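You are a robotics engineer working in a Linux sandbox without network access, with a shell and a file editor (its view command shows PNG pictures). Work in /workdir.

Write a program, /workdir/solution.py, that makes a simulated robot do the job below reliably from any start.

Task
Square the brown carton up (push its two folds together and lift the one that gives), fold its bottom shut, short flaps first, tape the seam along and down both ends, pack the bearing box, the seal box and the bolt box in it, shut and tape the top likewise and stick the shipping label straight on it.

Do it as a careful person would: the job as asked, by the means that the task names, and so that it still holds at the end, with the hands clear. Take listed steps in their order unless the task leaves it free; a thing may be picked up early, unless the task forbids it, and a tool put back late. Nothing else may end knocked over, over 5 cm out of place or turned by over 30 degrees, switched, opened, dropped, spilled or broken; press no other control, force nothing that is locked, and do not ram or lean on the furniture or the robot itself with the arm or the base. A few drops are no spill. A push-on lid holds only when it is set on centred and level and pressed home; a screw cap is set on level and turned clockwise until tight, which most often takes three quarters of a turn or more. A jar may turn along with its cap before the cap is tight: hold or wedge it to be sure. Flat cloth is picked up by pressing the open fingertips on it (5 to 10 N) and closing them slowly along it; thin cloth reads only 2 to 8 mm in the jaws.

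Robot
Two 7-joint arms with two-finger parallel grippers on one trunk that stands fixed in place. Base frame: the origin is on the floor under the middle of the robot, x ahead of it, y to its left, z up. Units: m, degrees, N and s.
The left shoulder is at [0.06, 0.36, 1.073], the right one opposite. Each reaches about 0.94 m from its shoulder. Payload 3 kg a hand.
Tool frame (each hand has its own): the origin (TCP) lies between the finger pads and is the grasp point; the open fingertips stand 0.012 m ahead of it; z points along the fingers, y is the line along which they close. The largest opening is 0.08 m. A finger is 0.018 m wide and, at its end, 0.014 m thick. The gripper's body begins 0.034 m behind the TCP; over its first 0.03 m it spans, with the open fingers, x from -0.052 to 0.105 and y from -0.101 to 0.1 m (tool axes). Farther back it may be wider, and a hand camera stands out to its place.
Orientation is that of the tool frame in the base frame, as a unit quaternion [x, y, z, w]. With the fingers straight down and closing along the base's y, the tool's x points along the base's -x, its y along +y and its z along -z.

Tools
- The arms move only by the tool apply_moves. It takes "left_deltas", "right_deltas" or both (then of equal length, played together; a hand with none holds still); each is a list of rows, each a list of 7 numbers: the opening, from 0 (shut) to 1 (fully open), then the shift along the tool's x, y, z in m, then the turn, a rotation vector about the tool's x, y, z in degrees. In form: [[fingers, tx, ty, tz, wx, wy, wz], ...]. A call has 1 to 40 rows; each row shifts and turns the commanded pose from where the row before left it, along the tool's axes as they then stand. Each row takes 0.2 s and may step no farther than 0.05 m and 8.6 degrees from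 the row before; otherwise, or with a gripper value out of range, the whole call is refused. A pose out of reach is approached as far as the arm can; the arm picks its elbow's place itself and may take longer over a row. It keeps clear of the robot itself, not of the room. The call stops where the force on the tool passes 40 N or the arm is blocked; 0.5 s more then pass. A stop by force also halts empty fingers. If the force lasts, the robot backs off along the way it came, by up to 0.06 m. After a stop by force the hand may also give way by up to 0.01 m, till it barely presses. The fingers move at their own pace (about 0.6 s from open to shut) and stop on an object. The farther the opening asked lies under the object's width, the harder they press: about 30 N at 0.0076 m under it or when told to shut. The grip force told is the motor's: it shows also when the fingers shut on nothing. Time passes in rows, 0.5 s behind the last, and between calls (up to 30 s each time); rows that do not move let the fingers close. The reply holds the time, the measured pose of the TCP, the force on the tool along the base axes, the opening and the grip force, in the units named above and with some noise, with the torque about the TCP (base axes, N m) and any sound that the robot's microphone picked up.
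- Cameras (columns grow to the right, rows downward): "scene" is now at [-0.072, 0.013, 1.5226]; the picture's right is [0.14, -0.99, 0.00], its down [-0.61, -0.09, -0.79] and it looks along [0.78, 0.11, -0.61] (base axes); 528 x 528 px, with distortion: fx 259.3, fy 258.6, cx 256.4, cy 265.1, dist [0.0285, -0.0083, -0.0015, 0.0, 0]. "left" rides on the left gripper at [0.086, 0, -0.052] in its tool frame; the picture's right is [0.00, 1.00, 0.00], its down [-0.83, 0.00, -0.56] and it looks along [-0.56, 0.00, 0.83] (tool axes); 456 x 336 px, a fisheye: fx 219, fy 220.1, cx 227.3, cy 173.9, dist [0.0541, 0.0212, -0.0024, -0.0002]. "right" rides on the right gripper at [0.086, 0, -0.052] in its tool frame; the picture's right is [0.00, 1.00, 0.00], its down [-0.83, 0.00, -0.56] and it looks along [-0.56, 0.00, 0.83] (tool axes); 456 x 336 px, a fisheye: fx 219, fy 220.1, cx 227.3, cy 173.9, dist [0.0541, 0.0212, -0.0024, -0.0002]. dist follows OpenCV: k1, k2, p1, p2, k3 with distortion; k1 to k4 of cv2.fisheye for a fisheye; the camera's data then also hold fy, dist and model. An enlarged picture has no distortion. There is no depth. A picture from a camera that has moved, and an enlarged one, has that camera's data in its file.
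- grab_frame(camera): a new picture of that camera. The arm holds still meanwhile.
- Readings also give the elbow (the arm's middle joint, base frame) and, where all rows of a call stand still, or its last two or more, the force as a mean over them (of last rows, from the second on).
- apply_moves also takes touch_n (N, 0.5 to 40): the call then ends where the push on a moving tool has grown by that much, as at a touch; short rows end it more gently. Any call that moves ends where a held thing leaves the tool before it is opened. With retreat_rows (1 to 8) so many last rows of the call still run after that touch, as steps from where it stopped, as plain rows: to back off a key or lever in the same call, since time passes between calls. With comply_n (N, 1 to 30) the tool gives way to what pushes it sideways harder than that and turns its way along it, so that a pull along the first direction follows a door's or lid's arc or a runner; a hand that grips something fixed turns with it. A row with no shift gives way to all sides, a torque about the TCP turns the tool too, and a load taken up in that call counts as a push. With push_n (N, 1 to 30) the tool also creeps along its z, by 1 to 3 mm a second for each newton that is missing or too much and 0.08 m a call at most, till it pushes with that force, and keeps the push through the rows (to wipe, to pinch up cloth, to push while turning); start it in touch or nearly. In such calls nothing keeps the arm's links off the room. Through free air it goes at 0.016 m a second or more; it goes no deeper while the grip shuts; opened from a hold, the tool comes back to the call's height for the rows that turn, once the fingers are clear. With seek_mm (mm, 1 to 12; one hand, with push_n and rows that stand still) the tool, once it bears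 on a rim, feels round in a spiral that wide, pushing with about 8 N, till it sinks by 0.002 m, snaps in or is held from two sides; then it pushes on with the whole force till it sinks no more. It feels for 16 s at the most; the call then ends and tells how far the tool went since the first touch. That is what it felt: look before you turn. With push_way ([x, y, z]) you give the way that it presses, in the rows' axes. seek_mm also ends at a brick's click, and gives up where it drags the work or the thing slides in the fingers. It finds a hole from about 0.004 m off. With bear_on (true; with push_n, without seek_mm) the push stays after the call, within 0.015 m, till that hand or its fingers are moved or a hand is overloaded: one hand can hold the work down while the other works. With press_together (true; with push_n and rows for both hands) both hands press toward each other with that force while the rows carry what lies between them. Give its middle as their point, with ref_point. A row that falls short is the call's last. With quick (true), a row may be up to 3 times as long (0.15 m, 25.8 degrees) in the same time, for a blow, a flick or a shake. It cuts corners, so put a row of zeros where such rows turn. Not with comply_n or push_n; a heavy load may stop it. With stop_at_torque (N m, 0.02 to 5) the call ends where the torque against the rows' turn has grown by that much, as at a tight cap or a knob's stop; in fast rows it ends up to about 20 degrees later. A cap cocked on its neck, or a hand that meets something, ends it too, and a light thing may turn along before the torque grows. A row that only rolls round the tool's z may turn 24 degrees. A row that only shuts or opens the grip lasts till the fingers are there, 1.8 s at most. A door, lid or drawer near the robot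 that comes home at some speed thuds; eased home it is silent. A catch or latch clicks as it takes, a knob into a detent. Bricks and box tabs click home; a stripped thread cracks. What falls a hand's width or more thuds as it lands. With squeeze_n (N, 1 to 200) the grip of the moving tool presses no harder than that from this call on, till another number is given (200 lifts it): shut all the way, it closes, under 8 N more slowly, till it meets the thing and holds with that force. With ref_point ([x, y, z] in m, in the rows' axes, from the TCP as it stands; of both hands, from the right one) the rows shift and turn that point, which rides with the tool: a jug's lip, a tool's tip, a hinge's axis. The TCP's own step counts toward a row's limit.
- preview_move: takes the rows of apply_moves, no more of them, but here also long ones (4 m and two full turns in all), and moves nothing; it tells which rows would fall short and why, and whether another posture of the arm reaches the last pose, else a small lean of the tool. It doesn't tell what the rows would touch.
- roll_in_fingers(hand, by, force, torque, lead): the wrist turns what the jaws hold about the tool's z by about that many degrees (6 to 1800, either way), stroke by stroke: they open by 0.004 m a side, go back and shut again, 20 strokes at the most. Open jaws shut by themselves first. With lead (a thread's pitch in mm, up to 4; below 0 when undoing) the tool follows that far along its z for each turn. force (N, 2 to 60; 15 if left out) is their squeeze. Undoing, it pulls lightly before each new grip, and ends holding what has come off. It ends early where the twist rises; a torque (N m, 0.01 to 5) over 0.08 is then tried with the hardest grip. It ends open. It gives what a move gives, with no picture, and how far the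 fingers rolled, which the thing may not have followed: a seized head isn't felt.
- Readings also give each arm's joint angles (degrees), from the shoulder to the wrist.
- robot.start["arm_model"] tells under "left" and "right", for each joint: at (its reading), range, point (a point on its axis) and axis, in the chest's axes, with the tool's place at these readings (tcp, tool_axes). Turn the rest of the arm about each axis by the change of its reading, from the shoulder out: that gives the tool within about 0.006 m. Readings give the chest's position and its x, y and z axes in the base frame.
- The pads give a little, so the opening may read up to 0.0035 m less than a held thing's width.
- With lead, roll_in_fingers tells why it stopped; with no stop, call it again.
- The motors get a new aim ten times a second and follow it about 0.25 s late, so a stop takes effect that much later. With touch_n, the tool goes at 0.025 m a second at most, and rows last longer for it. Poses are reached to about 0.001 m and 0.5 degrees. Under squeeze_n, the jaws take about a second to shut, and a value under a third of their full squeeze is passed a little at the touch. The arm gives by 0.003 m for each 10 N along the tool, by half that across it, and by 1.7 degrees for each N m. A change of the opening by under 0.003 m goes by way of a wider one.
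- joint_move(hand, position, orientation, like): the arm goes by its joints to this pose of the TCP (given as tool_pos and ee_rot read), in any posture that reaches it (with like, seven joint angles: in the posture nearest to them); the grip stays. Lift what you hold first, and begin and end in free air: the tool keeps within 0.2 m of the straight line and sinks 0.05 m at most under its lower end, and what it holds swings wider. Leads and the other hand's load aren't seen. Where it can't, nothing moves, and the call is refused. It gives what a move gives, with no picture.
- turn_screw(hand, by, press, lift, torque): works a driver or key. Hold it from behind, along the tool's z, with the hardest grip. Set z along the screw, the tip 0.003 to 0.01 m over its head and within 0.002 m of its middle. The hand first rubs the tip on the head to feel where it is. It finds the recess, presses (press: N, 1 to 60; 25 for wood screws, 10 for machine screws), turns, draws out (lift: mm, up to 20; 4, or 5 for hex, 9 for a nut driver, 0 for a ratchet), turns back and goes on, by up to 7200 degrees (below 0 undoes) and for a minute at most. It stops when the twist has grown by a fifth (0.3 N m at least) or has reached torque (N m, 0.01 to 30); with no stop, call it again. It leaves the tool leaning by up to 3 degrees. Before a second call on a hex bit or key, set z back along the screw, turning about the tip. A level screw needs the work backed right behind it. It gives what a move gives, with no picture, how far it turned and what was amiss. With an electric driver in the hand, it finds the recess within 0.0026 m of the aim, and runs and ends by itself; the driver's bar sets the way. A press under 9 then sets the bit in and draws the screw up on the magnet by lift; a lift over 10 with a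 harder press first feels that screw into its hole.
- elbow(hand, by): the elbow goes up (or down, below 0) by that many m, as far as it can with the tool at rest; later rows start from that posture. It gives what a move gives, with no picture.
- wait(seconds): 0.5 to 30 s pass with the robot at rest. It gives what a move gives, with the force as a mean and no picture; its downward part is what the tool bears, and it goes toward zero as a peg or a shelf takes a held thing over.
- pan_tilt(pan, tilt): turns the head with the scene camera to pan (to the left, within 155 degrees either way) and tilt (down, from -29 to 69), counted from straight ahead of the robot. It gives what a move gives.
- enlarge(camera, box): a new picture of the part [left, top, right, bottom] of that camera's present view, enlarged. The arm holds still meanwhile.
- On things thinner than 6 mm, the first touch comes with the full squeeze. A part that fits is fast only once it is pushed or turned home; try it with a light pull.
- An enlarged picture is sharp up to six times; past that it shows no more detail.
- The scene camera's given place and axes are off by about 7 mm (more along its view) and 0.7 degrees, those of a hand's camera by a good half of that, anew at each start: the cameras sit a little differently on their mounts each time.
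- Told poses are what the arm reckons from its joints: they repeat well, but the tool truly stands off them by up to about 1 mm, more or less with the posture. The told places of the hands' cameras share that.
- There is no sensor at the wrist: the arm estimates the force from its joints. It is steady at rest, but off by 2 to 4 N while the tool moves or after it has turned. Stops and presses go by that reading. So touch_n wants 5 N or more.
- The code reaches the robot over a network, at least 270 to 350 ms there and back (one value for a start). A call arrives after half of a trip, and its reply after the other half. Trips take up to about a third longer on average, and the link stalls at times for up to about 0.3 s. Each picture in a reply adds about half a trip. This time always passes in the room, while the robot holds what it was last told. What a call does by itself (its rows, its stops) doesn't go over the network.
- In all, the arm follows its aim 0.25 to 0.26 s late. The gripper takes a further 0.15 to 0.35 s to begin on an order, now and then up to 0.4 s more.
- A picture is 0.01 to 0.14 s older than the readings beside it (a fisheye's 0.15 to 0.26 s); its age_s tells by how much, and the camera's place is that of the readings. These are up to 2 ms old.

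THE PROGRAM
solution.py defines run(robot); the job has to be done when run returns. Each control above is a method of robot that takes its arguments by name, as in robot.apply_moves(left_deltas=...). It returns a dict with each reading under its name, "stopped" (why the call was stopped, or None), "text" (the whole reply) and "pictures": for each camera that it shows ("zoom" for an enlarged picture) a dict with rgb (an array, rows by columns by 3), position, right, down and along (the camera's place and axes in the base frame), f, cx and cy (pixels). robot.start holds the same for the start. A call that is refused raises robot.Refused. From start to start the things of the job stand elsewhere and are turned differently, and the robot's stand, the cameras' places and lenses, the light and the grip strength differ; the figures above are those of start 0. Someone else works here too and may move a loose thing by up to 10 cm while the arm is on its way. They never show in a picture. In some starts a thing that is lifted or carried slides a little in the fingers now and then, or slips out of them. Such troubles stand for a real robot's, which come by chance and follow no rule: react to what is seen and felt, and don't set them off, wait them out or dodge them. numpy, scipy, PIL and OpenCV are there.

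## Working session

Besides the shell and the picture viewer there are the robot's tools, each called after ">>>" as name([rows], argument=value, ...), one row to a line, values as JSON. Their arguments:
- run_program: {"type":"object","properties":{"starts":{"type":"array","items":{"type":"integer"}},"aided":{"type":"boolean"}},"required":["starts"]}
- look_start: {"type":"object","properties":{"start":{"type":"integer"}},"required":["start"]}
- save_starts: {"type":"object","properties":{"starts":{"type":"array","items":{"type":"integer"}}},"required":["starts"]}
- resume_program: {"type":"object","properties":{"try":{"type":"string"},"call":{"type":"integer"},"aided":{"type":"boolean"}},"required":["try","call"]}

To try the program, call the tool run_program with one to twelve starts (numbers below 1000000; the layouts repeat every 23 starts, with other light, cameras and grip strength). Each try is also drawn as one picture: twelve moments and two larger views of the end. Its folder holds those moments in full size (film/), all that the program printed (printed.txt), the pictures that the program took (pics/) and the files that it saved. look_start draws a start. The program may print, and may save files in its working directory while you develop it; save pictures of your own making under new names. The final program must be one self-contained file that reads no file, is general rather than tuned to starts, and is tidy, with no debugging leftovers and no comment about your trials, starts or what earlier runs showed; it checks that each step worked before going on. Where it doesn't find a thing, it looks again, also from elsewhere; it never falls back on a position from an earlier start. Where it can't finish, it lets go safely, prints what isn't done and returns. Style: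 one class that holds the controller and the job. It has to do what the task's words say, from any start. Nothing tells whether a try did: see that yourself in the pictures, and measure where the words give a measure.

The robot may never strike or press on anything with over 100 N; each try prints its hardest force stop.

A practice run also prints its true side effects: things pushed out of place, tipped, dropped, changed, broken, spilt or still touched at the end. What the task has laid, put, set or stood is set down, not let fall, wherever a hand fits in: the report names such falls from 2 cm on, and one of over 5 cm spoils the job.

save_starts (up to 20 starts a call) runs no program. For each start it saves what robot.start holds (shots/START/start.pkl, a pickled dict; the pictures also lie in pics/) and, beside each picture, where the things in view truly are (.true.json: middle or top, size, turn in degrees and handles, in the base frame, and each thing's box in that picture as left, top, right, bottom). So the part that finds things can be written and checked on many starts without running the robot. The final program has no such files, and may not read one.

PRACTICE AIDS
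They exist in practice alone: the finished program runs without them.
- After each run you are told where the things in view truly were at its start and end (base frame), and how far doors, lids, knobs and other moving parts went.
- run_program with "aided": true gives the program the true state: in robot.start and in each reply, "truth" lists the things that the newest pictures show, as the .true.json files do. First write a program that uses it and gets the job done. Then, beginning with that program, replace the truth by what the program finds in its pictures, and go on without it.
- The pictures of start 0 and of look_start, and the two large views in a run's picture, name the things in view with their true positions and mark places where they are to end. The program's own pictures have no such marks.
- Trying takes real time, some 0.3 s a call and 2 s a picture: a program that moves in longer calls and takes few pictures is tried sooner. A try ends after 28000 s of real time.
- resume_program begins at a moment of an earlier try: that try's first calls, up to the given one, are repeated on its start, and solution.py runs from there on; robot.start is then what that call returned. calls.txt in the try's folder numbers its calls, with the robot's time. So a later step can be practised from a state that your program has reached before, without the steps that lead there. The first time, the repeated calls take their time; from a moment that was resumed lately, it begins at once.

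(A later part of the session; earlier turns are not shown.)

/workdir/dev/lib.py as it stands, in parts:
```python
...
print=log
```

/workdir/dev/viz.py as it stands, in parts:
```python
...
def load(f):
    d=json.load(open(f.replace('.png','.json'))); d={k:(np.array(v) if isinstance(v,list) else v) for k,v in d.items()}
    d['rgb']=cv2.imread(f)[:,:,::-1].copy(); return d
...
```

```bash
cd /workdir; for f in e24 e25 e27 dry plan; do echo "#### $f"; cat dev/$f.py; done
```

```text
#### e24
def run(robot):
    b=B(robot); c=A(0.669,-0.078,0.866); psi=65; h=hv(psi); t=np.cross(Z,h); real=not hasattr(type(robot),'report')
    b.g['right']=0; b.arms()
    b.go(left=[b.pose('left')[0]+Z*0.05+h*0.03,(A(0.6,0.25,1.08),down(-60))]); chk(b,'left off')
    R=down(10); Hd=A(0.665,-0.389,0.769)-R[:,0]*0.060
    b.go(right=[(A(0.72,-0.36,1.10),rot(np.cross(Z,hv(45)),-50)@down(45)),(Hd+Z*0.16,R)],v=0.02,w=5); chk(b,'flat')
    b.go(right=Hd+Z*0.03,v=0.02); b.go(right=Hd+Z*0.002,v=0.005); b.grip('right',0.6); chk(b,'set'); b.go(right=Hd+Z*0.2)
    if real: print(b.truth['blue tape gun'])
    def cl(c,p,half,psi=90):
        h=hv(psi); t=np.cross(Z,h); return clamp(c,h,Z*math.cos(math.radians(p))+t*math.sin(math.radians(p)),half)
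    hw=W/2+TH; P0,P1=-52,38; ov=0.005
    P=cl(c+Z*0.14,20,hw+0.04,65); b.jm('left',*P[0],QL); b.jm('right',*P[1],QR)
    go2(b,cl(c,20,hw+0.02,65),gl=0.8,gr=0.8); chk(b,'beside')
    go2(b,cl(c,20,hw-ov,65),v=0.01); chk(b,'clamped')
    c1=A(0.66,-0.04,0.866)
    go2(b,[cl(c+(c1-c)*k+Z*0.008*min(1,4*k,4-4*k),20,hw-ov,65+25*k) for k in np.linspace(0,1,9)],v=0.01); chk(b,'yawed')
    def tip(c0,z1,lift):
        go2(b,cl(c0,20,hw+0.015),v=0.01)
        go2(b,[cl(c0,p,hw+0.015) for p in np.linspace(20,P0,10)]); go2(b,cl(c0,P0,hw-ov),v=0.01); chk(b,'clamped')
        c1=A(c0[0],c0[1],z1); top=A(c0[0],c0[1],lift)
        go2(b,[cl(top,P0,hw-ov)]+[cl(top,p,hw-ov) for p in np.linspace(P0,P1,14)],v=0.02); chk(b,'tipped')
        go2(b,cl(c1+Z*0.008,P1,hw-ov),v=0.02); go2(b,cl(c1,P1,hw-ov),v=0.004); chk(b,'down')
        go2(b,cl(c1,P1,hw+0.015),v=0.01); chk(b,'free')
        if real: b.scene_zoom(c1,60)
    tip(c1,0.74+L/2+TH,0.925)
    tip(A(c1[0],c1[1],0.74+L/2+TH),0.74+2*TH+H/2,0.875)
    go2(b,[(p+Z*0.2,R) for p,R in cl(A(0.66,-0.04,0.8),20,hw+0.05)]); chk(b,'up')
QL=[40,40,-35,85,75,76,-139]; QR=[75,12,-60,134,95,30,-138]
#### e25
def run(robot):
    b=B(robot); c=A(0.66,-0.041,0.8435); h=Y; t=-X; real=not hasattr(type(robot),'report')
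    def sp(f,r=0.055,lean=15,dz=0):
        out=[]
        for o in(h,-h):
            fr=math.radians(f); d=-o*math.sin(fr)+Z*math.cos(fr)
            out.append(tip_pose(c+o*W/2+d*r+Z*dz,lean_R(o,lean),(0.009,0)))
        return out
    P=sp(12,dz=0.08); b.jm('left',*P[0],QL); b.jm('right',*P[1],QR)
    go2(b,sp(12),gl=0.8,gr=0.8); chk(b,'inside')
    go2(b,[sp(f) for f in np.linspace(12,-68,12)],v=0.01); chk(b,'spread')
    go2(b,sp(-20,dz=0.03),v=0.02); go2(b,sp(-20,dz=0.12)); chk(b,'rest')
    b.go(right=(A(0.55,-0.4,1.1),down(60)))
    floor=0.748
    Rp=lean_R(h,-28)
    for p,yaw,hh,w,zf in((A(0.65,0.34,0.74),-3,0.024,0.056,floor),(A(0.66,0.24,0.74),4,0.02,0.052,floor+0.024)):
        R=rot(Z,yaw)@Rp; zg=max(0.019,hh-0.002); g=p+Z*zg
        b.go(left=[(A(g[0],g[1],0.98),R)],gl=1); b.go(left=g+Z*0.03); b.go(left=g,v=0.01); b.grip('left',0); chk(b,'held')
        q=A(c[0],c[1]+0.019,zf+zg)
        b.go(left=[A(g[0],g[1],0.99),(A(q[0],q[1],0.99),Rp)]); chk(b,'over')
        if real: b.frame_('left')
        for z in(0.89,0.85,0.81):
            b.go(left=A(q[0],q[1],max(z,q[2]+0.01)),v=0.015); chk(b,f'z {z}')
        b.go(left=q,v=0.004); chk(b,'set')
        if real: b.scene_zoom(c,60)
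        b.grip('left',(w+0.012)/0.08); b.go(left=A(q[0],q[1],0.99),v=0.02); chk(b,'out')
    if real: b.frame_('left'); print(b.truth['bearing box'],b.truth['seal box'])
QL=[21,26,7,97,13,51,-71]; QR=[10,22,10,105,4,49,-70]
#### e27
def run(robot):
    b=B(robot); real=not hasattr(type(robot),'report')
    Lc=A(0.815,0.335,0.815); u=X
    b.go(left=(A(0.6,0.3,1.05),down(-60))); b.scene_zoom(A(1.1,0.0,0.84),45)
    R=rot(Y,-45)@down(90); tip=Lc-u*(0.057-0.015)
    P=lambda d:tip_pose(tip+d,R)
    b.jm('left',*P(A(-0.04,0,0.1)),[65,49,-62,115,116,23,12]); b.go(left=P(A(-0.04,0,0)),gl=0.3); b.arms(); chk(b,'before')
    b.go(right=[(A(0.55,-0.2,1.12),down(70)),cam_pose(A(0.76,-0.02,1.03),Lc-u*0.05+Z*0.02,-Y)]); chk(b,'look')
    look=lambda d=0:b.hzoom('right',Lc-u*0.04+Z*0.02+d,45)
    b.go(left=P(0),v=0.01); look(); b.grip('left',0); chk(b,'pinched'); look()
    for d in(A(-0.01,0,0.005),A(-0.02,0,0.02),A(-0.03,0,0.05),A(-0.05,0,0.09)):
        b.go(left=P(d),v=0.005); chk(b,str(d)); look(d/2)
        if real: print(b.truth['shipping label'],b.truth['label feeder'])
#### dry
"""kinematic stand-in for the robot: min-norm tracking + clearances"""
import sys; sys.path.insert(0,'/workdir/dev')
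import numpy as np, pickle
from scipy.spatial.transform import Rotation as Rot
from kin import ARM
HS=('left','right')
def step(arm,q,p,R,its=5):
    for i in range(its):
        a,B,Pt,Ax=arm.fk(q,True)
        e=np.r_[p-a,0.3*Rot.from_matrix(R@B.T).as_rotvec()]
        if np.linalg.norm(e)<2e-5: break
        J=np.vstack([np.cross(Ax,a-Pt).T,0.3*Ax.T]); w=np.ones(7)
        for k in range(3):
            d=np.degrees((J*w).T@np.linalg.solve((J*w)@J.T+1e-4*np.eye(6),e))
            bad=((q+d<arm.rng[:,0])|(q+d>arm.rng[:,1]))&(w>0)
            if not bad.any(): break
            w[bad]=0
        q=np.clip(q+d,arm.rng[:,0],arm.rng[:,1])
    a,B=arm.fk(q)
    return q,np.linalg.norm(p-a)+0.1*Rot.from_matrix(R@B.T).magnitude()
def balls(arm,q):
    p,R,P,Ax=arm.fk(q,True); out=[]
    seg=lambda a,b,r,n:[(*(a+(b-a)*k/(n-1)),r) for k in range(n)]
    out+=seg(P[0],P[2],0.07,4)+seg(P[3],P[4],0.065,7)+[(*P[3],0.09),(*P[6],0.055)]+seg(p-R[:,2]*0.13,p-R[:,2]*0.25,0.05,3)
    out+=seg(p+R@[0,-0.075,-0.065],p+R@[0,0.075,-0.065],0.033,5)+[(*(p+R@[0.09,0,-0.068]),0.024),(*(p+R@[-0.04,0,-0.064]),0.022)]
    return np.array(out)
class Refused(Exception): pass
class Dry:
    Refused=Refused
    def __init__(s,q=None,start=9):
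        st=pickle.load(open(f'/workdir/shots/{start}/start.pkl','rb'))
        s.q={h:np.array(q[h] if q else st[h+'_joint angles'],float) for h in HS}; s.g={h:1 for h in HS}; s.t=0
        s.cmd={h:ARM[h].fk(s.q[h]) for h in HS}; s.reset(); s.start=dict(s.reply(),arm_model=st['arm_model'])
    def reset(s): s.st=dict(lm=999,rm=999,lj=0,rj=0,lq4=999,rq4=999,ely=0,gap=9,err=0,lq6=999,rq6=999)
    def note(s):
        st=s.st
        for h in HS:
            a=ARM[h]; m=np.minimum(s.q[h]-a.rng[:,0],a.rng[:,1]-s.q[h])
            if m.min()<st[h[0]+'m']: st[h[0]+'m']=m.min(); st[h[0]+'j']=m.argmin()+1
            st[h[0]+'q4']=min(st[h[0]+'q4'],s.q[h][3]); st[h[0]+'q6']=min(st[h[0]+'q6'],s.q[h][5])
        st['ely']=max(st['ely'],ARM['left'].fk(s.q['left'],True)[2][3][1])
        a,b=[balls(ARM[h],s.q[h]) for h in HS]
        st['gap']=min(st['gap'],(np.linalg.norm(a[:,None,:3]-b[None,:,:3],axis=2)-a[:,None,3]-b[None,:,3]).min())
    def report(s,tag=''):
        t=s.st; o=f"{tag:14s} marg L{t['lm']:.0f}(j{t['lj']}) R{t['rm']:.0f}(j{t['rj']}) q4 {t['lq4']:.0f}/{t['rq4']:.0f} q6 {t['lq6']:.0f}/{t['rq6']:.0f} ely {t['ely']:.2f} gap {t['gap']*1000:.0f} err {t['err']*1000:.0f} | "+' '.join(str(np.round(s.q[h]).astype(int).tolist()).replace(' ','') for h in HS); s.reset(); return o
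    def reply(s):
        r={'t':s.t,'stopped':None,'text':''}
        for h in HS:
            p,R,P,_=ARM[h].fk(s.q[h],True)
            r.update({h+'_tool_pos':p.tolist(),h+'_ee_rot':Rot.from_matrix(R).as_quat().tolist(),h+'_force':[0,0,0],h+'_torque':[0,0,0],h+'_opening':max(0.022,0.08*s.g[h]),h+'_grip_force':0,h+'_joint angles':s.q[h].tolist(),h+'_elbow':P[3].tolist()})
        return r
    def apply_moves(s,left_deltas=None,right_deltas=None,**kw):
        rows={h:d for h,d in zip(HS,(left_deltas,right_deltas)) if d}
        for i in range(len(next(iter(rows.values())))):
            for h,d in rows.items():
                r=d[i]; assert np.linalg.norm(r[1:4])<=0.0501 and np.linalg.norm(r[4:])<=8.61,('row too long',h,i,r)
                p,R=s.cmd[h]; s.cmd[h]=(p+R@r[1:4],R@Rot.from_rotvec(r[4:],degrees=True).as_matrix()); s.g[h]=r[0]
                s.q[h],e=step(ARM[h],s.q[h],*s.cmd[h]); s.st['err']=max(s.st['err'],e)
            s.note(); s.t+=0.2
        s.t+=0.9; return s.reply()
    def wait(s,seconds): s.t+=seconds; return s.reply()
    def elbow(s,hand,by):
        arm=ARM[hand]; z=lambda q:arm.fk(q,True)[2][3][2]; q=s.q[hand]; goal=z(q)+by
        for k in range(150):
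            a,B,Pt,Ax=arm.fk(q,True); n=np.linalg.svd(np.vstack([np.cross(Ax,a-Pt).T,Ax.T]))[2][-1]*2
            if (z(q+n)-z(q))*by<0: n=-n
            q2,e=step(arm,q+n,*s.cmd[hand])
            if (z(q2)-z(q))*np.sign(by)<2e-5 or e>1e-3 or arm.marg(q2)<2: break
            q=q2
            if (z(q)-goal)*by>=0: break
        s.q[hand]=q; s.note(); return s.reply()
    def joint_move(s,hand,position,orientation,like=None):
        s.cmd[hand]=(np.array(position),Rot.from_quat(orientation).as_matrix())
        s.q[hand],e=step(ARM[hand],np.array(s.q[hand] if like is None else like,float),*s.cmd[hand],30); s.st['err']=max(s.st['err'],e); s.note(); return s.reply()
#### plan
"""posture search: record a stage's tool paths, track them from many postures at once"""
import sys; sys.path.insert(0,'/workdir/dev')
import numpy as np, runpy
from scipy.spatial.transform import Rotation as Rot
from kin import ARM
import dry
def fkb(arm,Q):
    N=len(Q); R=np.tile(np.eye(3),(N,1,1)); t=np.zeros((N,3)); P=np.empty((N,7,3)); Ax=np.empty((N,7,3))
    for i in range(7):
        P[:,i]=R@arm.pt[i]+t; Ax[:,i]=R@arm.ax[i]
        a=np.radians(Q[:,i]-arm.at[i])[:,None,None]; k=arm.ax[i]; K=np.array([[0,-k[2],k[1]],[k[2],0,-k[0]],[-k[1],k[0],0]])
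        r=np.eye(3)+np.sin(a)*K+(1-np.cos(a))*(K@K)
        t=t+np.einsum('nij,nj->ni',R,arm.pt[i]-r@arm.pt[i]); R=R@r
    return R@arm.tcp+t,R@arm.R,P,Ax
def stepb(arm,Q,p,R,its=3,cap=0.15):
    for i in range(its+1):
        a,B,P,Ax=fkb(arm,Q)
        e=np.c_[p-a,0.3*Rot.from_matrix(R@B.transpose(0,2,1)).as_rotvec()]; n=np.linalg.norm(e,axis=1)
        if i==its: break
        e*=np.minimum(1,cap/np.maximum(n,1e-9))[:,None]
        J=np.concatenate([np.cross(Ax,a[:,None]-P),0.3*Ax],2)
        d=np.einsum('nij,nj->ni',J,np.linalg.solve(J.transpose(0,2,1)@J+2e-4*np.eye(6),e[...,None])[...,0])
        Q=np.clip(Q+np.degrees(d),arm.rng[:,0],arm.rng[:,1])
    return Q,n,P
def postures(arm,p,R,N=500,seed=0):
    rg=np.random.default_rng(seed); Q=rg.uniform(arm.rng[:,0],arm.rng[:,1],(N,7)); Q[:,3]=rg.uniform(60,150,N); Q[:,5]=rg.uniform(-20,140,N)
    Q,n,P=stepb(arm,Q,p,R,40); Q=Q[(n<5e-4)&(Q[:,3]>28)]; out=[]
    for q in Q:
        if not any(np.abs(q-o).max()<7 for o in out): out.append(q)
    return np.array(out)
def score(arm,Q,path):
    N=len(Q); m=np.full(N,99.); E=np.zeros(N); ey=np.full(N,-9.); ez=np.full(N,9.); q4=np.full(N,999.); iy=np.full(N,9.); jump=np.zeros(N); mj=np.zeros(N,int); mi=np.zeros(N,int)
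    sg=1 if arm.h=='left' else -1
    for i,(p,R) in enumerate(path):
        Q0=Q; Q,n,P=stepb(arm,Q,p,R); M=np.minimum(Q-arm.rng[:,0],arm.rng[:,1]-Q); w=M.min(1)<m; mj[w]=M.argmin(1)[w]+1; mi[w]=i; m=np.minimum(m,M.min(1))
        E=np.maximum(E,n); ey=np.maximum(ey,sg*P[:,3:,1].max(1) if sg>0 else -P[:,3,1]); iy=np.minimum(iy,sg*P[:,3,1]); ez=np.minimum(ez,P[:,3,2]); q4=np.minimum(q4,Q[:,3]); jump=np.maximum(jump,np.abs(Q-Q0).max(1))
    sc=np.minimum.reduce([m,q4-35,(0.51-ey)*700 if sg>0 else m,(ez-0.93)*400,(iy-0.05)*400])-np.maximum(0,E-0.001)*3000-np.maximum(0,jump-25)
    return sc,dict(m=m,j=mj,i=mi,e=E*1000,ey=ey*100,iy=iy*100,ez=ez*100,q4=q4,jump=jump),Q
class Rec(dry.Dry):
    """records the paths; a joint_move begins a new leg"""
    def __init__(s,*a): super().__init__(*a); s.legs={h:[[s.cmd[h]]] for h in dry.HS}; s.tags={h:[[]] for h in dry.HS}
    def apply_moves(s,left_deltas=None,right_deltas=None,**kw):
        for h,d in zip(dry.HS,(left_deltas,right_deltas)):
            for r in d or []:
                p,R=s.cmd[h]; s.cmd[h]=(p+R@r[1:4],R@Rot.from_rotvec(r[4:],degrees=True).as_matrix()); s.g[h]=r[0]
                l=s.legs[h][-1]
                if np.linalg.norm(s.cmd[h][0]-l[-1][0])>0.015 or Rot.from_matrix(s.cmd[h][1].T@l[-1][1]).magnitude()>0.06: l.append(s.cmd[h])
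        return s.reply()
    def joint_move(s,hand,position,orientation,like=None):
        s.cmd[hand]=(np.array(position),Rot.from_quat(orientation).as_matrix()); s.legs[hand].append([s.cmd[hand]]); s.tags[hand].append([]); return s.reply()
    def elbow(s,hand,by): return s.reply()
    def reply(s):
        r=super().reply()
        for h in dry.HS: r[h+'_tool_pos']=s.cmd[h][0].tolist(); r[h+'_ee_rot']=Rot.from_matrix(s.cmd[h][1]).as_quat().tolist()
        return r
    def report(s,tag=''):
        for h in dry.HS: s.tags[h][-1].append((len(s.legs[h][-1]),tag))
        return ''
def fmt(q): return str(np.round(q).astype(int).tolist()).replace(' ','')
def best(r,top=3,first=1):
    for h in dry.HS:
        for k,leg in enumerate(r.legs[h]):
            if k<first or len(leg)<2: continue
            Q=postures(ARM[h],*leg[0]); 
            if not len(Q): print(h,k,'no posture'); continue
            sc,info,Qe=score(ARM[h],Q,leg); seen=[]
            for i in np.argsort(-sc):
                if any(np.abs(Q[i]-o).max()<25 for o in seen): continue
                seen.append(Q[i]); tag=next((t for n,t in r.tags[h][k] if n>info['i'][i]),'end')
                print(h,k,f'sc {sc[i]:.0f}',' '.join(f'{a} {v[i]:.0f}' for a,v in info.items() if a!='i'),f'@{tag}',fmt(Q[i]),'->',fmt(Qe[i]))
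                if len(seen)==top: break
if __name__=='__main__':
    import os; os.chdir('/tmp'); r=Rec(); runpy.run_path('/workdir/solution.py')['run'](r); best(r)
```

```bash
cd /workdir; for f in e10 e11 e12 e13 e14 kin; do echo "#### $f"; cat dev/$f.py; done; ls runs; ls shots/8 shots/8/pics; python3 -c "
import json;d=json.load(open('/workdir/shots/8/pics/'+[f for f in __import__('os').listdir('/workdir/shots/8/pics') if 'scene.true' in f][0]));print(json.dumps(d)[:5000])"
```

```text
#### e10
def run(robot):
    b=B(robot); c=A(0.658,-0.039,0.866); hz=c+Z*0.0465
    def both(f,r,lean,gap=0): return [flap_pose(hz+s*Y*L/2,s*Y,f,r,lean,-X,gap) for s in(1,-1)]
    def go2(P,**kw): b.go(left=P[0],right=P[1],**kw)
    P=both(0,0.05,40,0.02); go2([(p+Z*0.1,R) for p,R in P],gl=0,gr=0); go2(P); b.arms()
    for top in(90,105,120):
        play2(b,[both(f,np.interp(f,[60,110],[0.05,0.036]),40) for f in np.linspace(0,top,25)]); b.show(top); b.carton(); b.scene_zoom(c+Z*0.04,70)
        play2(b,[both(f,np.interp(f,[60,110],[0.05,0.036]),40) for f in np.linspace(top,0,15)]); b.carton()
    b.upd(robot.wait(seconds=10)); b.carton()
    go2([(p+Z*0.1,R) for p,R in P]); b.scene_zoom(c+Z*0.04,70); b.arms()
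#### e11
def run(robot):
    b=B(robot); c=A(0.658,-0.038,0.866)
    #R=down(-1); P=c+A(-0.045,0,0.05+0.012)
    #b.go(left=(P+Z*0.1,R),right=(A(0.62,-0.35,1.05),down(10)),gl=1,gr=1); b.go(left=P+Z*0.04,v=0.02); b.go(left=P-Z*0.005,v=0.006); b.show('held'); b.carton()
    pick_gun(b)
    S=A(0.658-0.0786-0.012,0.02,0.866); t=-Y; n=X
    gp=lambda s,d,th:gun_pose(S+t*s+n*d,n,Z,th)
    b.go(right=[A(0.45,-0.3,0.97),(gp(0,-0.06,0)[0]+Z*0.05,gp(0,0,0)[1]),gp(0,-0.03,0)]); b.arms(); print(b.truth['blue tape gun'],b.meas('right')[0])
    cur=A(0,-0.03,0)
    def to(s,d,th,k=5,pic=True):
        nonlocal cur
        b.play({'right':[gp(*(cur+(A(s,d,th)-cur)*i/k)) for i in range(1,k+1)]}); cur=A(s,d,th)
        p,R=b.meas('right'); e=p+R@ROLLER-(S+t*s+n*d)
        print((round(s,4),round(d,4),th),'roller err t,n,z',np.round(A(e@t,e@n,e[2])*1000,1),'F',np.round([b.F('right')@t,b.F('right')@n],1),'Tz',b.last['right_torque'][2],b.last['right_opening'],[l for l in b.last['text'].split('\n') if 'sound' in l or 'hear' in l])
        if pic: b.zoom('left',[98,0,358,260])
    to(0,-0.004,0,pic=False); to(0,0,0,pic=False); to(0,0.004,0,pic=False); to(0,0.007,0)
    to(0.015,0.007,0); to(0.05,0.007,0); to(0.1,0.007,0); to(0.11,-0.02,0); to(0.13,-0.04,0); b.carton()
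#### e12
def run(robot):
    b=B(robot); c=A(0.658,-0.038,0.866)
    b.go(left=b.pose('left')[0]+Z*0.12,v=0.02)
    b.go(left=clamp(c+Z*0.12,Y,Z,L/2+0.03)[0]); b.go(left=clamp(c,Y,Z,L/2+0.02)[0]); b.go(left=clamp(c,Y,Z,L/2+TH+0.001)[0],v=0.005)
    R=down(10); Hh=A(0.665,-0.389,0.769)-R[:,0]*0.055
    b.go(right=[(Hh+A(0,0,0.12),R)],gr=1); b.go(right=(Hh,R),v=0.015)
    for g in(0,0.15,0.08,0.02,0.005):
        b.grip('right',g,3); print(g,b.last['right_grip_force'],b.last['right_opening'])
    b.grip('right',0,3,squeeze_n=100); print('sq100',b.last['right_grip_force'],b.last['right_opening'])
    b.grip('right',0.02,3); print(b.last['right_grip_force'],b.last['right_opening'])
    b.go(right=Hh+A(0,0,0.15),v=0.02)
    S=A(0.61,-0.038-0.1086-0.012,0.866); t=X; n=Y
    gp=lambda s,d,th:gun_pose(S+t*s+n*d,n,Z,th)
    b.go(right=[A(0.6,-0.42,0.92),(gp(0,-0.06,0)[0]+Z*0.05,gp(0,0,0)[1]),gp(0,-0.03,0)],v=0.02,w=5); b.arms(); print(b.truth['blue tape gun'],b.meas('right')[0])
    cur=A(0,-0.03,0)
    def to(s,d,th,k=5,pic=False):
        nonlocal cur
        b.play({'right':[gp(*(cur+(A(s,d,th)-cur)*i/k)) for i in range(1,k+1)]}); cur=A(s,d,th)
        p,R=b.meas('right'); e=p+R@ROLLER-(S+t*s+n*d)
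        print((round(s,4),round(d,4),th),'roller err t,n,z',np.round(A(e@t,e@n,e[2])*1000,1),'F',np.round([b.F('right')@t,b.F('right')@n],1),'Tz',b.last['right_torque'][2],b.last['right_opening'],b.truth['blue tape gun']['yaw'],b.truth['blue tape gun']['tilt'])
        if pic: b.scene_zoom(S+t*(s-0.03)+n*d,30)
    to(0,-0.004,0); to(0,0.004,0); to(0,0.012,0); to(0,0.02,0,pic=True)
    to(0.015,0.02,0); to(0.04,0.02,0); to(0.07,0.02,0,pic=True); to(0.08,0,0); to(0.09,-0.02,0,pic=True); to(0.1,-0.05,0,pic=True); b.carton(); b.zoom('right',[60,0,396,336])
#### e13
def run(robot):
    b=B(robot); c=A(0.658,-0.038,0.866); b.g['right']=0
    S=A(0.61,-0.038-0.1086-0.012,0.866); t=X; n=Y
    gp=lambda s,d,th:gun_pose(S+t*s+n*d,n,Z,th)
    cur=A(0,-0.03,0)
    def to(s,d,th,k=5,pic=False):
        nonlocal cur
        k=max(k,int(abs(th-cur[2])/5)+1)
        b.play({'right':[gp(*(cur+(A(s,d,th)-cur)*i/k)) for i in range(1,k+1)]}); cur=A(s,d,th)
        p,R=b.meas('right'); e=p+R@ROLLER-(S+t*s+n*d)
        print((round(s,4),round(d,4),th),'roller err t,n,z',np.round(A(e@t,e@n,e[2])*1000,1),'F',np.round([b.F('right')@t,b.F('right')@n],1),'Tz',b.last['right_torque'][2],b.last['right_opening'],b.truth['blue tape gun']['yaw'],b.truth['blue tape gun']['tilt'])
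        if pic: b.scene_zoom(S+t*(s-0.03)+n*d,30)
    for th in(-40,25,38,47,53):
        to(0.015,-0.03,th); to(0.015,-0.003,th); to(0.015,0.016,th,pic=True); to(0.04,0.016,th); to(0.05,-0.03,th,pic=True)
    b.carton()
#### e14
def run(robot):
    b=B(robot); c=A(0.66,-0.07,0.866); psi=65; h=hv(psi); t=np.cross(Z,h); zt=0.9165
    b.go(left=(A(0.6,0.25,1.1),down(-30)),right=(A(0.6,-0.2,1.1),down(60)))
    swing(b,A(0.658,-0.038,0.866),-1,c,psi,zt); chk(b,'swung')
    hz=A(c[0],c[1],zt)
    def both(f,r,gap=0): return [pad_pose(hz+h*W/2,h,f,r,30,gap),pad_pose(hz-h*W/2,-h,f,r,30,gap)]
    P=both(0,0.06,0.02); go2(b,[(p+Z*0.1,R) for p,R in P],gl=1,gr=1); go2(b,P); chk(b,'at flaps')
    f0=0
    for f in(10,20,30,45,70,90):
        play2(b,[both(x,np.interp(x,[20,90],[0.06,0.04])) for x in np.linspace(f0,f,7)]); f0=f; chk(b,str(f))
        if f in(10,30,45,90) and type(robot).__name__!='Dry': b.scene_zoom(c+Z*0.05,60)
#### kin
import pickle, numpy as np
from scipy.spatial.transform import Rotation as Rot
from scipy.optimize import least_squares
_st=pickle.load(open('/workdir/shots/0/start.pkl','rb'))
class Arm:
    def __init__(s,h):
        m=_st['arm_model'][h]; s.h=h
        s.at=np.array(m['at']); s.rng=np.array(m['range'],float); s.pt=np.array(m['point'])+[0,0,1.073]
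        s.ax=np.array(m['axis']); s.ax/=np.linalg.norm(s.ax,axis=1)[:,None]
        s.tcp=np.array(m['tcp'])+[0,0,1.073]; s.R=Rot.from_matrix(np.array(m['tool_axes']).T).as_matrix()
    def fk(s,q,full=False):
        R=np.eye(3);t=np.zeros(3);P=[];Ax=[]
        for i in range(7):
            P.append(R@s.pt[i]+t);Ax.append(R@s.ax[i])
            a=np.radians(q[i]-s.at[i]);k=s.ax[i];K=np.array([[0,-k[2],k[1]],[k[2],0,-k[0]],[-k[1],k[0],0]])
            r=np.eye(3)+np.sin(a)*K+(1-np.cos(a))*K@K
            t=t+R@(s.pt[i]-r@s.pt[i]);R=R@r
        if full: return R@s.tcp+t,R@s.R,np.array(P),np.array(Ax)
        return R@s.tcp+t,R@s.R
    def ik(s,p,R,q0=None,it=60,margin=4):
        q=np.array(s.at if q0 is None else q0,float); mid=s.rng.mean(1); half=(s.rng[:,1]-s.rng[:,0])/2
        for k in range(it):
            a,B,P,Ax=s.fk(q,True)
            e=np.r_[p-a,0.3*Rot.from_matrix(R@B.T).as_rotvec()]
            J=np.vstack([np.cross(Ax,a-P).T,0.3*Ax.T])
            u=(q-mid)/half; w=1/(1+30*np.abs(u)**12)
            Ji=(J*w).T@np.linalg.inv((J*w)@J.T+1e-4*np.eye(6))
            n=np.linalg.norm(e); e=e*min(1,0.08/max(n,1e-9))
            g=-0.15*u**3*(k<it-10)
            q=np.clip(q+np.degrees(Ji@e+(np.eye(7)-Ji@J)@g),s.rng[:,0]+margin,s.rng[:,1]-margin)
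        a,B=s.fk(q)
        return q,np.linalg.norm(p-a),np.degrees(Rot.from_matrix(R@B.T).magnitude())
    def sols(s,p,R,n=12,seed=0):
        rg=np.random.default_rng(seed);out=[]
        for i in range(n):
            q0=s.at if i==0 else rg.uniform(s.rng[:,0]*0.7,s.rng[:,1]*0.7)
            q,e,a=s.ik(p,R,q0,80)
            if e<0.002 and a<0.5 and not any(np.abs(q-o).max()<15 for o in out): out.append(q)
        return out
    def marg(s,q): return np.minimum(q-s.rng[:,0],s.rng[:,1]-q).min()
ARM={h:Arm(h) for h in('left','right')}
if __name__=='__main__':
    np.set_printoptions(precision=3,suppress=True)
    for k in (1,5):
        st=pickle.load(open(f'/workdir/shots/{k}/start.pkl','rb'))
        for h in ARM: print(ARM[h].fk(st[h+'_joint angles'])[0],st[h+'_tool_pos'])
    print(ARM['right'].fk([0,0,0,90,0,90,0],True))
    print(ARM['left'].fk([0,0,0,90,0,90,0],True))
002_start0
004_start8
005_start8
006_start8
007_start8
008_start8
009_start8
010_start8
011_start8
012_start8
013_start8
014_start8
015_start8
016_start9
017_start9
018_start9
019_start9
020_start9
021_start9
022_start9
023_start9
024_start9
025_start9
026_start9
027_start9
028_start9
029_start9
030_start9
031_start9
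032_start9
033_start9
034_start9
035_start9
036_start9
037_start9
038_start9
039_start9
040_start9
041_start9
shots/8:
pics
start.pkl

shots/8/pics:
000_left.json
000_left.png
000_left.true.json
000_right.json
000_right.png
000_right.true.json
000_scene.json
000_scene.png
000_scene.true.json
{"time_s": 0.0, "things": [{"name": "brown carton", "centre": [0.73, 0.06, 0.742], "size": [0.21, 0.101, 0.004], "yaw": -90.0, "tilt": 0, "foot_top_z": [0.74, 0.743]}, {"name": "bearing box", "centre": [0.65, 0.34, 0.752], "size": [0.056, 0.056, 0.024], "yaw": -93.0, "tilt": 0, "foot_top_z": [0.74, 0.764], "box": [200, 302, 215, 315]}, {"name": "brown carton inside", "top": [0.685, 0.06, 0.818], "size": [0.198, 0.138], "yaw": -90.0}, {"name": "seal box", "centre": [0.66, 0.24, 0.75], "size": [0.052, 0.052, 0.02], "yaw": -86.0, "tilt": 0, "foot_top_z": [0.74, 0.76], "box": [223, 304, 236, 314]}, {"name": "bolt box", "centre": [0.91, 0.175, 0.757], "size": [0.085, 0.045, 0.034], "yaw": -93.0, "tilt": 0, "foot_top_z": [0.74, 0.774], "box": [242, 270, 259, 281]}, {"name": "shipping label", "centre": [0.815, 0.335, 0.815], "size": [0.076, 0.114, 0.0], "yaw": -90.0, "tilt": 0, "foot_top_z": [0.814, 0.816], "box": [205, 269, 226, 284]}, {"name": "brown carton back bottom flap", "centre": [0.641, -0.09, 0.751], "handles": [[0.611, -0.124, 0.751]], "moves": "turns", "axis": [0.0, -1.0, 0.0], "pivot": [0.679, -0.09, 0.751], "now": 0.0, "shut_open": [90.0, 0.0], "box": [278, 309, 327, 327]}, {"name": "brown carton back wall", "centre": [0.73, -0.09, 0.751], "moves": "turns", "axis": [-1.0, 0.0, 0.0], "pivot": [0.73, -0.195, 0.749], "now": 178.0, "shut_open": [90.0, 0.0], "box": [278, 295, 326, 314]}, {"name": "brown carton front bottom flap", "centre": [0.641, 0.06, 0.742], "handles": [[0.611,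 0.094, 0.742]], "moves": "turns", "axis": [0.0, 1.0, 0.0], "pivot": [0.679, 0.06, 0.742], "now": 0.0, "shut_open": [90.0, 0.0], "box": [244, 311, 290, 325]}, {"name": "brown carton left bottom flap", "centre": [0.645, 0.09, 0.748], "handles": [[0.615, 0.066, 0.749]], "moves": "turns", "axis": [0.0, -1.0, 0.03], "pivot": [0.683, 0.09, 0.748], "now": 0.0, "shut_open": [90.0, 0.0], "box": [244, 307, 278, 322]}, {"name": "brown carton left wall", "centre": [0.73, 0.09, 0.748], "moves": "turns", "axis": [-1.0, 0.0, 0.0], "pivot": [0.73, 0.015, 0.749], "now": 2.0, "shut_open": [90.0, 0.0], "box": [246, 294, 279, 309]}, {"name": "brown carton back top flap", "centre": [0.819, -0.09, 0.751], "handles": [[0.849, -0.09, 0.751]], "moves": "turns", "axis": [0.0, 1.0, 0.0], "pivot": [0.781, -0.09, 0.751], "now": 0.0, "shut_open": [90.0, 0.0], "box": [279, 285, 318, 297]}, {"name": "label feeder", "centre": [0.841, 0.335, 0.777], "size": [0.12, 0.118, 0.075], "yaw": -90.0, "tilt": 0, "foot_top_z": [0.74, 0.815], "box": [204, 266, 233, 291]}, {"name": "blue tape gun", "centre": [0.754, -0.356, 0.769], "size": [0.307, 0.125, 0.058], "yaw": 10.0, "tilt": 0, "foot_top_z": [0.74, 0.798], "handles": [[0.665, -0.389, 0.769]], "box": [342, 277, 383, 330]}, {"name": "brown carton front top flap", "centre": [0.819, 0.06, 0.742], "handles": [[0.849, 0.06, 0.742]], "moves": "turns", "axis": [0.0, -1.0, 0.0], "pivot": [0.781, 0.06, 0.742], "now": 0.0, "shut_open": [90.0, 0.0]}, {"name": "brown carton left top flap", "centre": [0.815, 0.09, 0.748], "handles": [[0.845, 0.09, 0.748]], "moves": "turns", "axis": [0.0, 1.0, -0.03], "pivot": [0.777, 0.09, 0.748], "now": 0.0, "shut_open": [90.0, 0.0], "box": [250, 284, 279, 295]}]}
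```

```bash
cd /workdir; for f in e7 e8 e9 e15; do echo "#### $f"; cat dev/$f.py; done; for r in 017 018 019 020; do echo "== $r"; cat runs/${r}_start9/log.txt 2>/dev/null| cut -c1-200 | head -40; done
```

```text
#### e7
def run(robot):
    b=B(robot); x=0.73
    b.go(left=b.pose('left')[0]+A(0,0.1,0.1),right=b.pose('right')[0]+A(0,0,0.08)); b.carton()
    ang=lambda:b.truth['brown carton left wall']['now']
    def top(a,press): return A(x,-0.04-0.15*math.cos(math.radians(a)),0.7436+0.15*math.sin(math.radians(a))+0.0036+0.012-press)
    for goal,hold in((90,0),(100,0),(100,10),(110,0),(110,10),(75,0),(60,0)):
        a0=ang()
        b.go(right=(top(a0,-0.01),down(90)),v=0.02); b.go(right=top(a0,0.004),v=0.005); b.show('pressed',['right'])
        b.go(right=[top(a,0.004) for a in np.linspace(a0,goal,8)[1:]],v=0.01); b.show('dragged',['right']); a1=ang()
        if hold: b.upd(robot.wait(seconds=hold))
        b.go(right=top(goal,-0.004),v=0.002); b.go(right=top(90,-0.02)); print('goal',goal,hold,'from',a0,'got',a1,'rest',ang())
#### e8
def run(robot):
    b=B(robot); c=A(0.73,0.012,0.8186); hl=L/2+TH
    up=lambda p:rot(Y,p)@Z
    b.go(left=(A(0.68,0.2,1.0),down(-90)),right=(A(0.68,-0.18,1.0),down(90)),gl=1,gr=1)
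    def go2(P,**kw): b.go(left=P[0],right=P[1],**kw)
    go2(clamp(c+A(0,0,0.12),Y,up(-45),hl+0.03)); go2(clamp(c+A(0,0,0.005),Y,up(-45),hl+0.02),v=0.02); go2(clamp(c+A(0,0,0.005),Y,up(-45),hl-0.005),v=0.005); b.show('clamped'); b.carton()
    b.scene_zoom(c,70)
    c1=A(0.66,-0.04,0.8655)
    def at(k,dz,half=hl-0.005):
        Q=rot(Y,90*k); return clamp(c+(c1-c)*k+A(0,0,dz)+Q@A(0,0,0.005),Y,Q@up(-45),half)
    go2(at(0,0.03),v=0.01); b.carton()
    play2(b,[at(k,0.03+0.04*math.sin(math.pi*k)) for k in np.linspace(0,1,19)[1:]]); b.carton(); b.show('tipped')
    go2(at(1,0.004),v=0.01); go2(at(1,0),v=0.002); b.show('down'); b.scene_zoom(c1,70)
    go2(at(1,0,hl+0.02),v=0.005); b.carton(); go2(clamp(c1+A(0,0,0.2),Y,up(0),hl+0.04)); b.scene_zoom(c1,70); b.carton()
    for k,t in b.truth.items():
        if 'wall' in k or k=='brown carton': print(t)
    print(b.last['left_joint angles'],b.last['right_joint angles'])
#### e9
def run(robot):
    b=B(robot); c=A(0.73,0.012,0.8186); hl=L/2+TH
    up=lambda p:rot(Y,p)@Z
    def go2(P,**kw): b.go(left=P[0],right=P[1],**kw)
    b.arms()
    go2(clamp(c+A(0,0,0.12),Y,up(-45),hl+0.03)); b.arms()
    r=b.upd(robot.elbow(hand='left',by=0.1)); print(r['text']); b.arms()
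    go2(clamp(c+A(0,0,0.12),Y,up(-45),hl+0.03)); b.arms()
    go2(clamp(c+A(0,0,0.005),Y,up(-45),hl+0.02),v=0.02); b.arms()
    print(robot.preview_move(left_deltas=[[1,0,0,-0.1,0,0,20]])['text'])
#### e15
def run(robot):
    b=B(robot); c=A(0.66,-0.07,0.866); psi=65; h=hv(psi); t=np.cross(Z,h); zt=0.9165
    hz=A(c[0],c[1],zt)
    def both(f,r,gap=0): return [pad_pose(hz+h*W/2,h,f,r,30,gap),pad_pose(hz-h*W/2,-h,f,r,30,gap)]
    P=both(0,0.06,0.02); go2(b,[(p+Z*0.1,R) for p,R in P],gl=1,gr=1); go2(b,P); chk(b,'at flaps')
    f0=0
    for f in(10,20,30,45,70,90):
        play2(b,[both(x,np.interp(x,[20,90],[0.06,0.04])) for x in np.linspace(f0,f,7)]); f0=f; chk(b,str(f))
        if f in(10,30,45,90) and type(robot).__name__!='Dry': b.scene_zoom(c+Z*0.05,60)
== 017
    walls 135.0 None bot LRFB [0.0, 0.0, 0.0, 0.0] top [0.0, None, 0.0, 0.0] [None, None, None]
 t 26.6 | l p[0.7338 0.0784 0.8986] e[3.8 7.3 5.1] F[-2.7 22.5  9.8] o0.0481 | r p[ 0.7315 -0.1106  0.8938] e[ 1.5 -8.8 -2. ] F[  0.1 -17.8   1.3] o0.0481
    walls 80.7 None bot LRFB [0.0, 0.0, -0.0, 0.0] top [0.0, None, 0.0, 0.0] [None, None, None]
 t 30.0 | l p[0.7299 0.1146 0.8722] e[-0.1 -0.5 -0.2] F[-2.3  5.2  2.2] o0.0481 | r p[ 0.7295 -0.1452  0.8741] e[-0.5  0.4 -0.3] F[-0.4 -0.2  5.9] o0.0481
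    walls 82.4 None bot LRFB [0.0, 0.0, 0.0, 0.0] top [0.0, None, 0.3, 0.0] [None, None, None]
 t 33.2 | l p[0.7307 0.1154 0.9167] e[ 0.7  0.6 -0.6] F[-3.1  4.6  3.6] o0.0481 | r p[ 0.7326 -0.1435  0.8476] e[ 2.6  1.3 15.6] F[-3.8 -1.9 32.2] o0.0481
   TEXT ['stops so far: 1, the hardest at 44 N', 'stopped in row 3 (right hand): the force on the tool passed its limit at 44 N (the readings are from after the stop); the commanded pose is now the me
    walls 83.1 83.1 bot LRFB [0.0, 0.0, 0.1, 0.0] top [0.0, None, 0.3, 0.0] [[0.731, 0.011, 0.742], -90.0, 0]
 t 35.2 | l p[0.7308 0.1148 0.9203] e[0. 0. 0.] F[-2.8  6.1  3.2] o0.0481 | r p[ 0.735  -0.1409  0.8487] e[0. 0. 0.] F[-1.7  0.2  9.3] o0.0481
== 018
 t 46.6 | l p[0.7339 0.0783 0.8989] e[3.9 7.2 5.4] F[-2.9 22.1 11.2] o0.0481 | r p[ 0.7312 -0.1102  0.8937] e[ 1.2 -8.4 -2.1] F[  0.3 -17.4   1.2] o0.0481
123 t 48.1 | l p[0.7305 0.0834 0.8913] e[0.5 0.7 0.5] F[-2.5  7.4  5.4] o0.0481 | r p[ 0.7302 -0.1134  0.893 ] e[ 0.2 -0.  -0.1] F[ 0.2 -2.1  5.3] o0.0481
    walls 133.0 None bot LRFB [0.0, 0.0, 0.0, 0.0] top [0.0, None, 0.0, 0.0] [None, None, None]
114 t 49.5 | l p[0.7304 0.0934 0.8856] e[ 0.4 -0.5 -0.4] F[-2.3  4.8  4. ] o0.0481 | r p[ 0.7296 -0.125   0.8876] e[-0.4 -0.4 -0.6] F[1.6 0.  3.5] o0.0481
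    walls 119.4 None bot LRFB [0.0, 0.0, 0.0, 0.0] top [0.0, None, 0.0, 0.0] [None, None, None]
105 t 51.0 | l p[0.7304 0.1049 0.8796] e[ 0.4  0.1 -0.1] F[-2.6  5.7  4.2] o0.0481 | r p[ 0.7298 -0.1348  0.8813] e[-0.2  0.6 -0.6] F[-0.1  1.9  7.4] o0.0481
    walls 109.7 None bot LRFB [0.0, 0.0, 0.0, 0.0] top [0.0, None, 0.0, 0.0] [None, None, None]
96 t 52.5 | l p[0.7299 0.1143 0.8724] e[-0.1 -0.8  0. ] F[-2.4  4.9  3.1] o0.0481 | r p[ 0.7295 -0.1453  0.8736] e[-0.5  0.3 -0.8] F[0.1 0.5 4.4] o0.0481
    walls 81.3 None bot LRFB [0.0, 0.0, -0.0, 0.0] top [0.0, None, -0.0, 0.0] [None, None, None]
87 t 54.1 | l p[0.7306 0.1244 0.8643] e[ 0.6 -0.4  0.3] F[-3.2  6.5  4. ] o0.0481 | r p[ 0.7301 -0.1555  0.8662] e[ 0.1 -0.4  0.5] F[0.6 0.7 4.5] o0.0481
    walls 81.3 None bot LRFB [0.0, 0.0, 0.0, 0.0] top [0.0, None, -0.0, 0.0] [None, None, None]
    walls 81.3 None bot LRFB [0.0, 0.0, 0.0, 0.0] top [0.0, None, -0.0, 0.0] [None, None, None]
 t 58.6 | l p[0.7304 0.165  0.894 ] e[0.4 0.2 0. ] F[-2.5  5.5  3.3] o0.0481 | r p[ 0.7293 -0.1952  0.8955] e[-0.7 -0.1 -0.2] F[0.8 0.4 5.4] o0.0481
    walls 81.3 None bot LRFB [0.0, 0.0, 0.0, 0.0] top [0.0, None, -0.0, 0.0] [None, None, None]
 t 64.5 | l p[0.7304 0.165  0.894 ] e[0.4 0.2 0. ] F[-2.5  5.5  3.5] o0.0481 | r p[ 0.7293 -0.1952  0.8955] e[-0.7 -0.1 -0.2] F[ 0.  -0.1  5.5] o0.0481
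    walls 81.3 None bot LRFB [0.0, 0.0, 0.0, 0.0] top [0.0, None, -0.0, 0.0] [None, None, None]
 t 80.4 | l p[0.7304 0.165  0.894 ] e[0.4 0.2 0. ] F[-2.7  6.8  3.2] o0.0481 | r p[ 0.7293 -0.1952  0.8955] e[-0.7 -0.1 -0.2] F[ 3.3 -0.6  3.8] o0.0481
    walls 81.3 None bot LRFB [0.0, 0.0, 0.0, 0.0] top [0.0, None, -0.0, 0.0] [None, None, None]
 t 111.3 | l p[0.7304 0.165  0.894 ] e[0.4 0.2 0. ] F[-2.2  6.4  3. ] o0.0481 | r p[ 0.7293 -0.1952  0.8955] e[-0.7 -0.1 -0.2] F[-0.8  1.   5.1] o0.0481
    walls 81.3 None bot LRFB [0.0, 0.0, 0.0, 0.0] top [0.0, None, -0.0, 0.0] [None, None, None]
== 019
    walls 81.3 81.3 bot LRFB [0.0, 0.0, None, 0.0] top [0.0, 0.0, None, 0.0] [[0.73, 0.011, 0.742], -90.0, 0]
pressed t 61.4 | r p[ 0.7311 -0.0616  0.9077] e[1.1 1.1 4.2] F[-2.7 -0.4 12.4] o0.0478
dragged t 63.7 | r p[ 0.7313 -0.0385  0.9096] e[1.3 1.5 4.4] F[-3.9  0.4 14.3] o0.0478
goal 90 0 from 81.3 got 90.2 rest 89.8
pressed t 69.2 | r p[ 0.7311 -0.0388  0.9095] e[1.1 1.7 4.3] F[-4.5  1.9 14.9] o0.0478
dragged t 71.5 | r p[ 0.7311 -0.0123  0.9071] e[1.1 1.7 4.2] F[ 2.7 -0.1 12.9] o0.0478
goal 100 0 from 89.8 got 100.4 rest 92.4
pressed t 76.7 | r p[ 0.731  -0.0316  0.9092] e[1.  2.1 4.1] F[-2.3  1.6 16. ] o0.0478
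dragged t 79.1 | r p[ 0.731  -0.012   0.9071] e[1.  2.  4.2] F[-0.6 -0.4 11.9] o0.0478
goal 100 10 from 92.4 got 100.4 rest 91.9
pressed t 95.5 | r p[ 0.7311 -0.0335  0.9093] e[1.1 1.5 4.2] F[ 1.1  1.5 14.7] o0.0478
dragged t 97.7 | r p[0.731  0.0131 0.8998] e[1.  1.8 3.6] F[ 0.3  3.4 12.7] o0.0478
goal 110 0 from 91.9 got 110.6 rest 93.0
pressed t 103.2 | r p[ 0.731  -0.0308  0.9094] e[1.  1.3 4.4] F[-2.2 -1.1 13.9] o0.0478
dragged t 105.5 | r p[0.7312 0.0134 0.9001] e[1.2 2.1 3.9] F[ 0.   2.7 11.5] o0.0478
goal 110 10 from 93.0 got 110.3 rest 93.0
pressed t 121.9 | r p[ 0.7308 -0.0305  0.9093] e[0.8 1.6 4.3] F[-0.2  0.5 12.1] o0.0481
dragged t 124.2 | r p[ 0.7311 -0.0789  0.9039] e[ 1.1 -0.1  3.8] F[-2.  -0.3 12. ] o0.0481
goal 75 0 from 93.0 got 74.1 rest 74.2
pressed t 130.2 | r p[ 0.7313 -0.0812  0.9036] e[ 1.3 -0.4  4.1] F[-1.5 -0.1 14. ] o0.0478
dragged t 132.5 | r p[ 0.7307 -0.1149  0.884 ] e[ 0.7  0.1 -1.1] F[0.4 0.3 5. ] o0.0481
goal 60 0 from 74.2 got 55.6 rest 61.5
== 020
   TEXT ['the left forearm leant on something, up to 11 N', 'stops so far: 1', 'stopped in row 8 (left hand): the arm was blocked; the commanded pose is now the measured one']
   TEXT ['the left forearm leant on something, up to 24 N', 'stops so far: 2', 'stopped in row 2 (left hand): the arm was blocked (forearm on something outside); the commanded pose is now the measured
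   TEXT ['the left forearm leant on something, up to 10 N', 'stops so far: 2']
clamped t 78.7 | l p[0.7287 0.1365 0.8248] e[ 0.2  6.1 -0.3] F[-2.4 14.9  8.5] o0.08 | r p[ 0.7305 -0.1101  0.828 ] e[ 2.  -3.7  2.9] F[ 2.  -5.5 10.8] o0.0798
    walls 90.3 90.3 bot LRFB [0.0, 0.0, 0.0, 0.0] top [0.0, 0.0, None, 0.0] [[0.733, 0.013, 0.742], -90.0, 0]
   TEXT ['stops so far: 2']
    walls 91.0 90.9 bot LRFB [0.0, 0.0, 0.0, 0.0] top [0.0, 0.0, None, 0.0] [[0.732, 0.013, 0.77], -91.0, 1]
   TEXT ['stops so far: 2']
    walls 91.4 91.4 bot LRFB [0.0, 0.0, 0.0, 0.0] top [0.0, 0.0, None, 0.0] [[0.582, -0.04, 0.894], -90.0, 91]
tipped t 85.8 | l p[0.6673 0.0844 0.8953] e[ 0.8  6.  -1.7] F[-0.8 11.8  3.9] o0.08 | r p[ 0.6684 -0.1624  0.8968] e[ 1.9 -4.  -0.2] F[-2.3 -7.9  8.2] o0.08
   TEXT ['stops so far: 2']
   TEXT ['stops so far: 2']
down t 88.6 | l p[0.6678 0.0839 0.8691] e[1.3 5.5 2.1] F[-1.1 10.9  9.4] o0.08 | r p[ 0.6686 -0.163   0.8689] e[ 2.1 -4.6  1.9] F[ -2.3 -11.   10.7] o0.08
   TEXT ['stops so far: 2']
    walls 90.2 90.2 bot LRFB [0.0, 0.0, 0.0, 0.0] top [0.0, 0.0, 0.5, 1.6] [[0.581, -0.039, 0.866], -90.0, 90]
   TEXT ['stops so far: 2']
    walls 90.2 90.2 bot LRFB [0.0, 0.0, 0.0, 0.0] top [0.0, 0.0, 0.5, 1.6] [[0.581, -0.039, 0.866], -90.0, 90]
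{'name': 'brown carton', 'centre': [0.581, -0.039, 0.866], 'size': [0.21, 0.101, 0.004], 'yaw': -90.0, 'tilt': 90, 'foot_top_z': [0.816, 0.917]}
{'name': 'brown carton back wall', 'centre': [0.735, -0.039, 0.866], 'moves': 'turns', 'axis': [0.0, 0.0, 1.0], 'pivot': [0.732, -0.144, 0.866], 'now': 89.8, 'shut_open': [90.0, 0.0]}
{'name': 'brown carton right wall', 'centre': [0.657, -0.146, 0.866], 'moves': 'turns', 'axis': [0.0, 0.0, 1.0], 'pivot': [0.582, -0.144, 0.866], 'now': 90.2, 'shut_open': [90.0, 0.0]}
{'name': 'brown carton left wall', 'centre': [0.659, 0.068, 0.866], 'moves': 'turns', 'axis': [0.0, 0.0, 1.0], 'pivot': [0.734, 0.066, 0.866], 'now': 90.2, 'shut_open': [90.0, 0.0]}
[-35.7, 21.2, 53.2, 109.1, 34.9, 51.4, -96.9] [-33.5, 15.6, 40.8, 109.6, 40.6, 60.5, -105.4]
```

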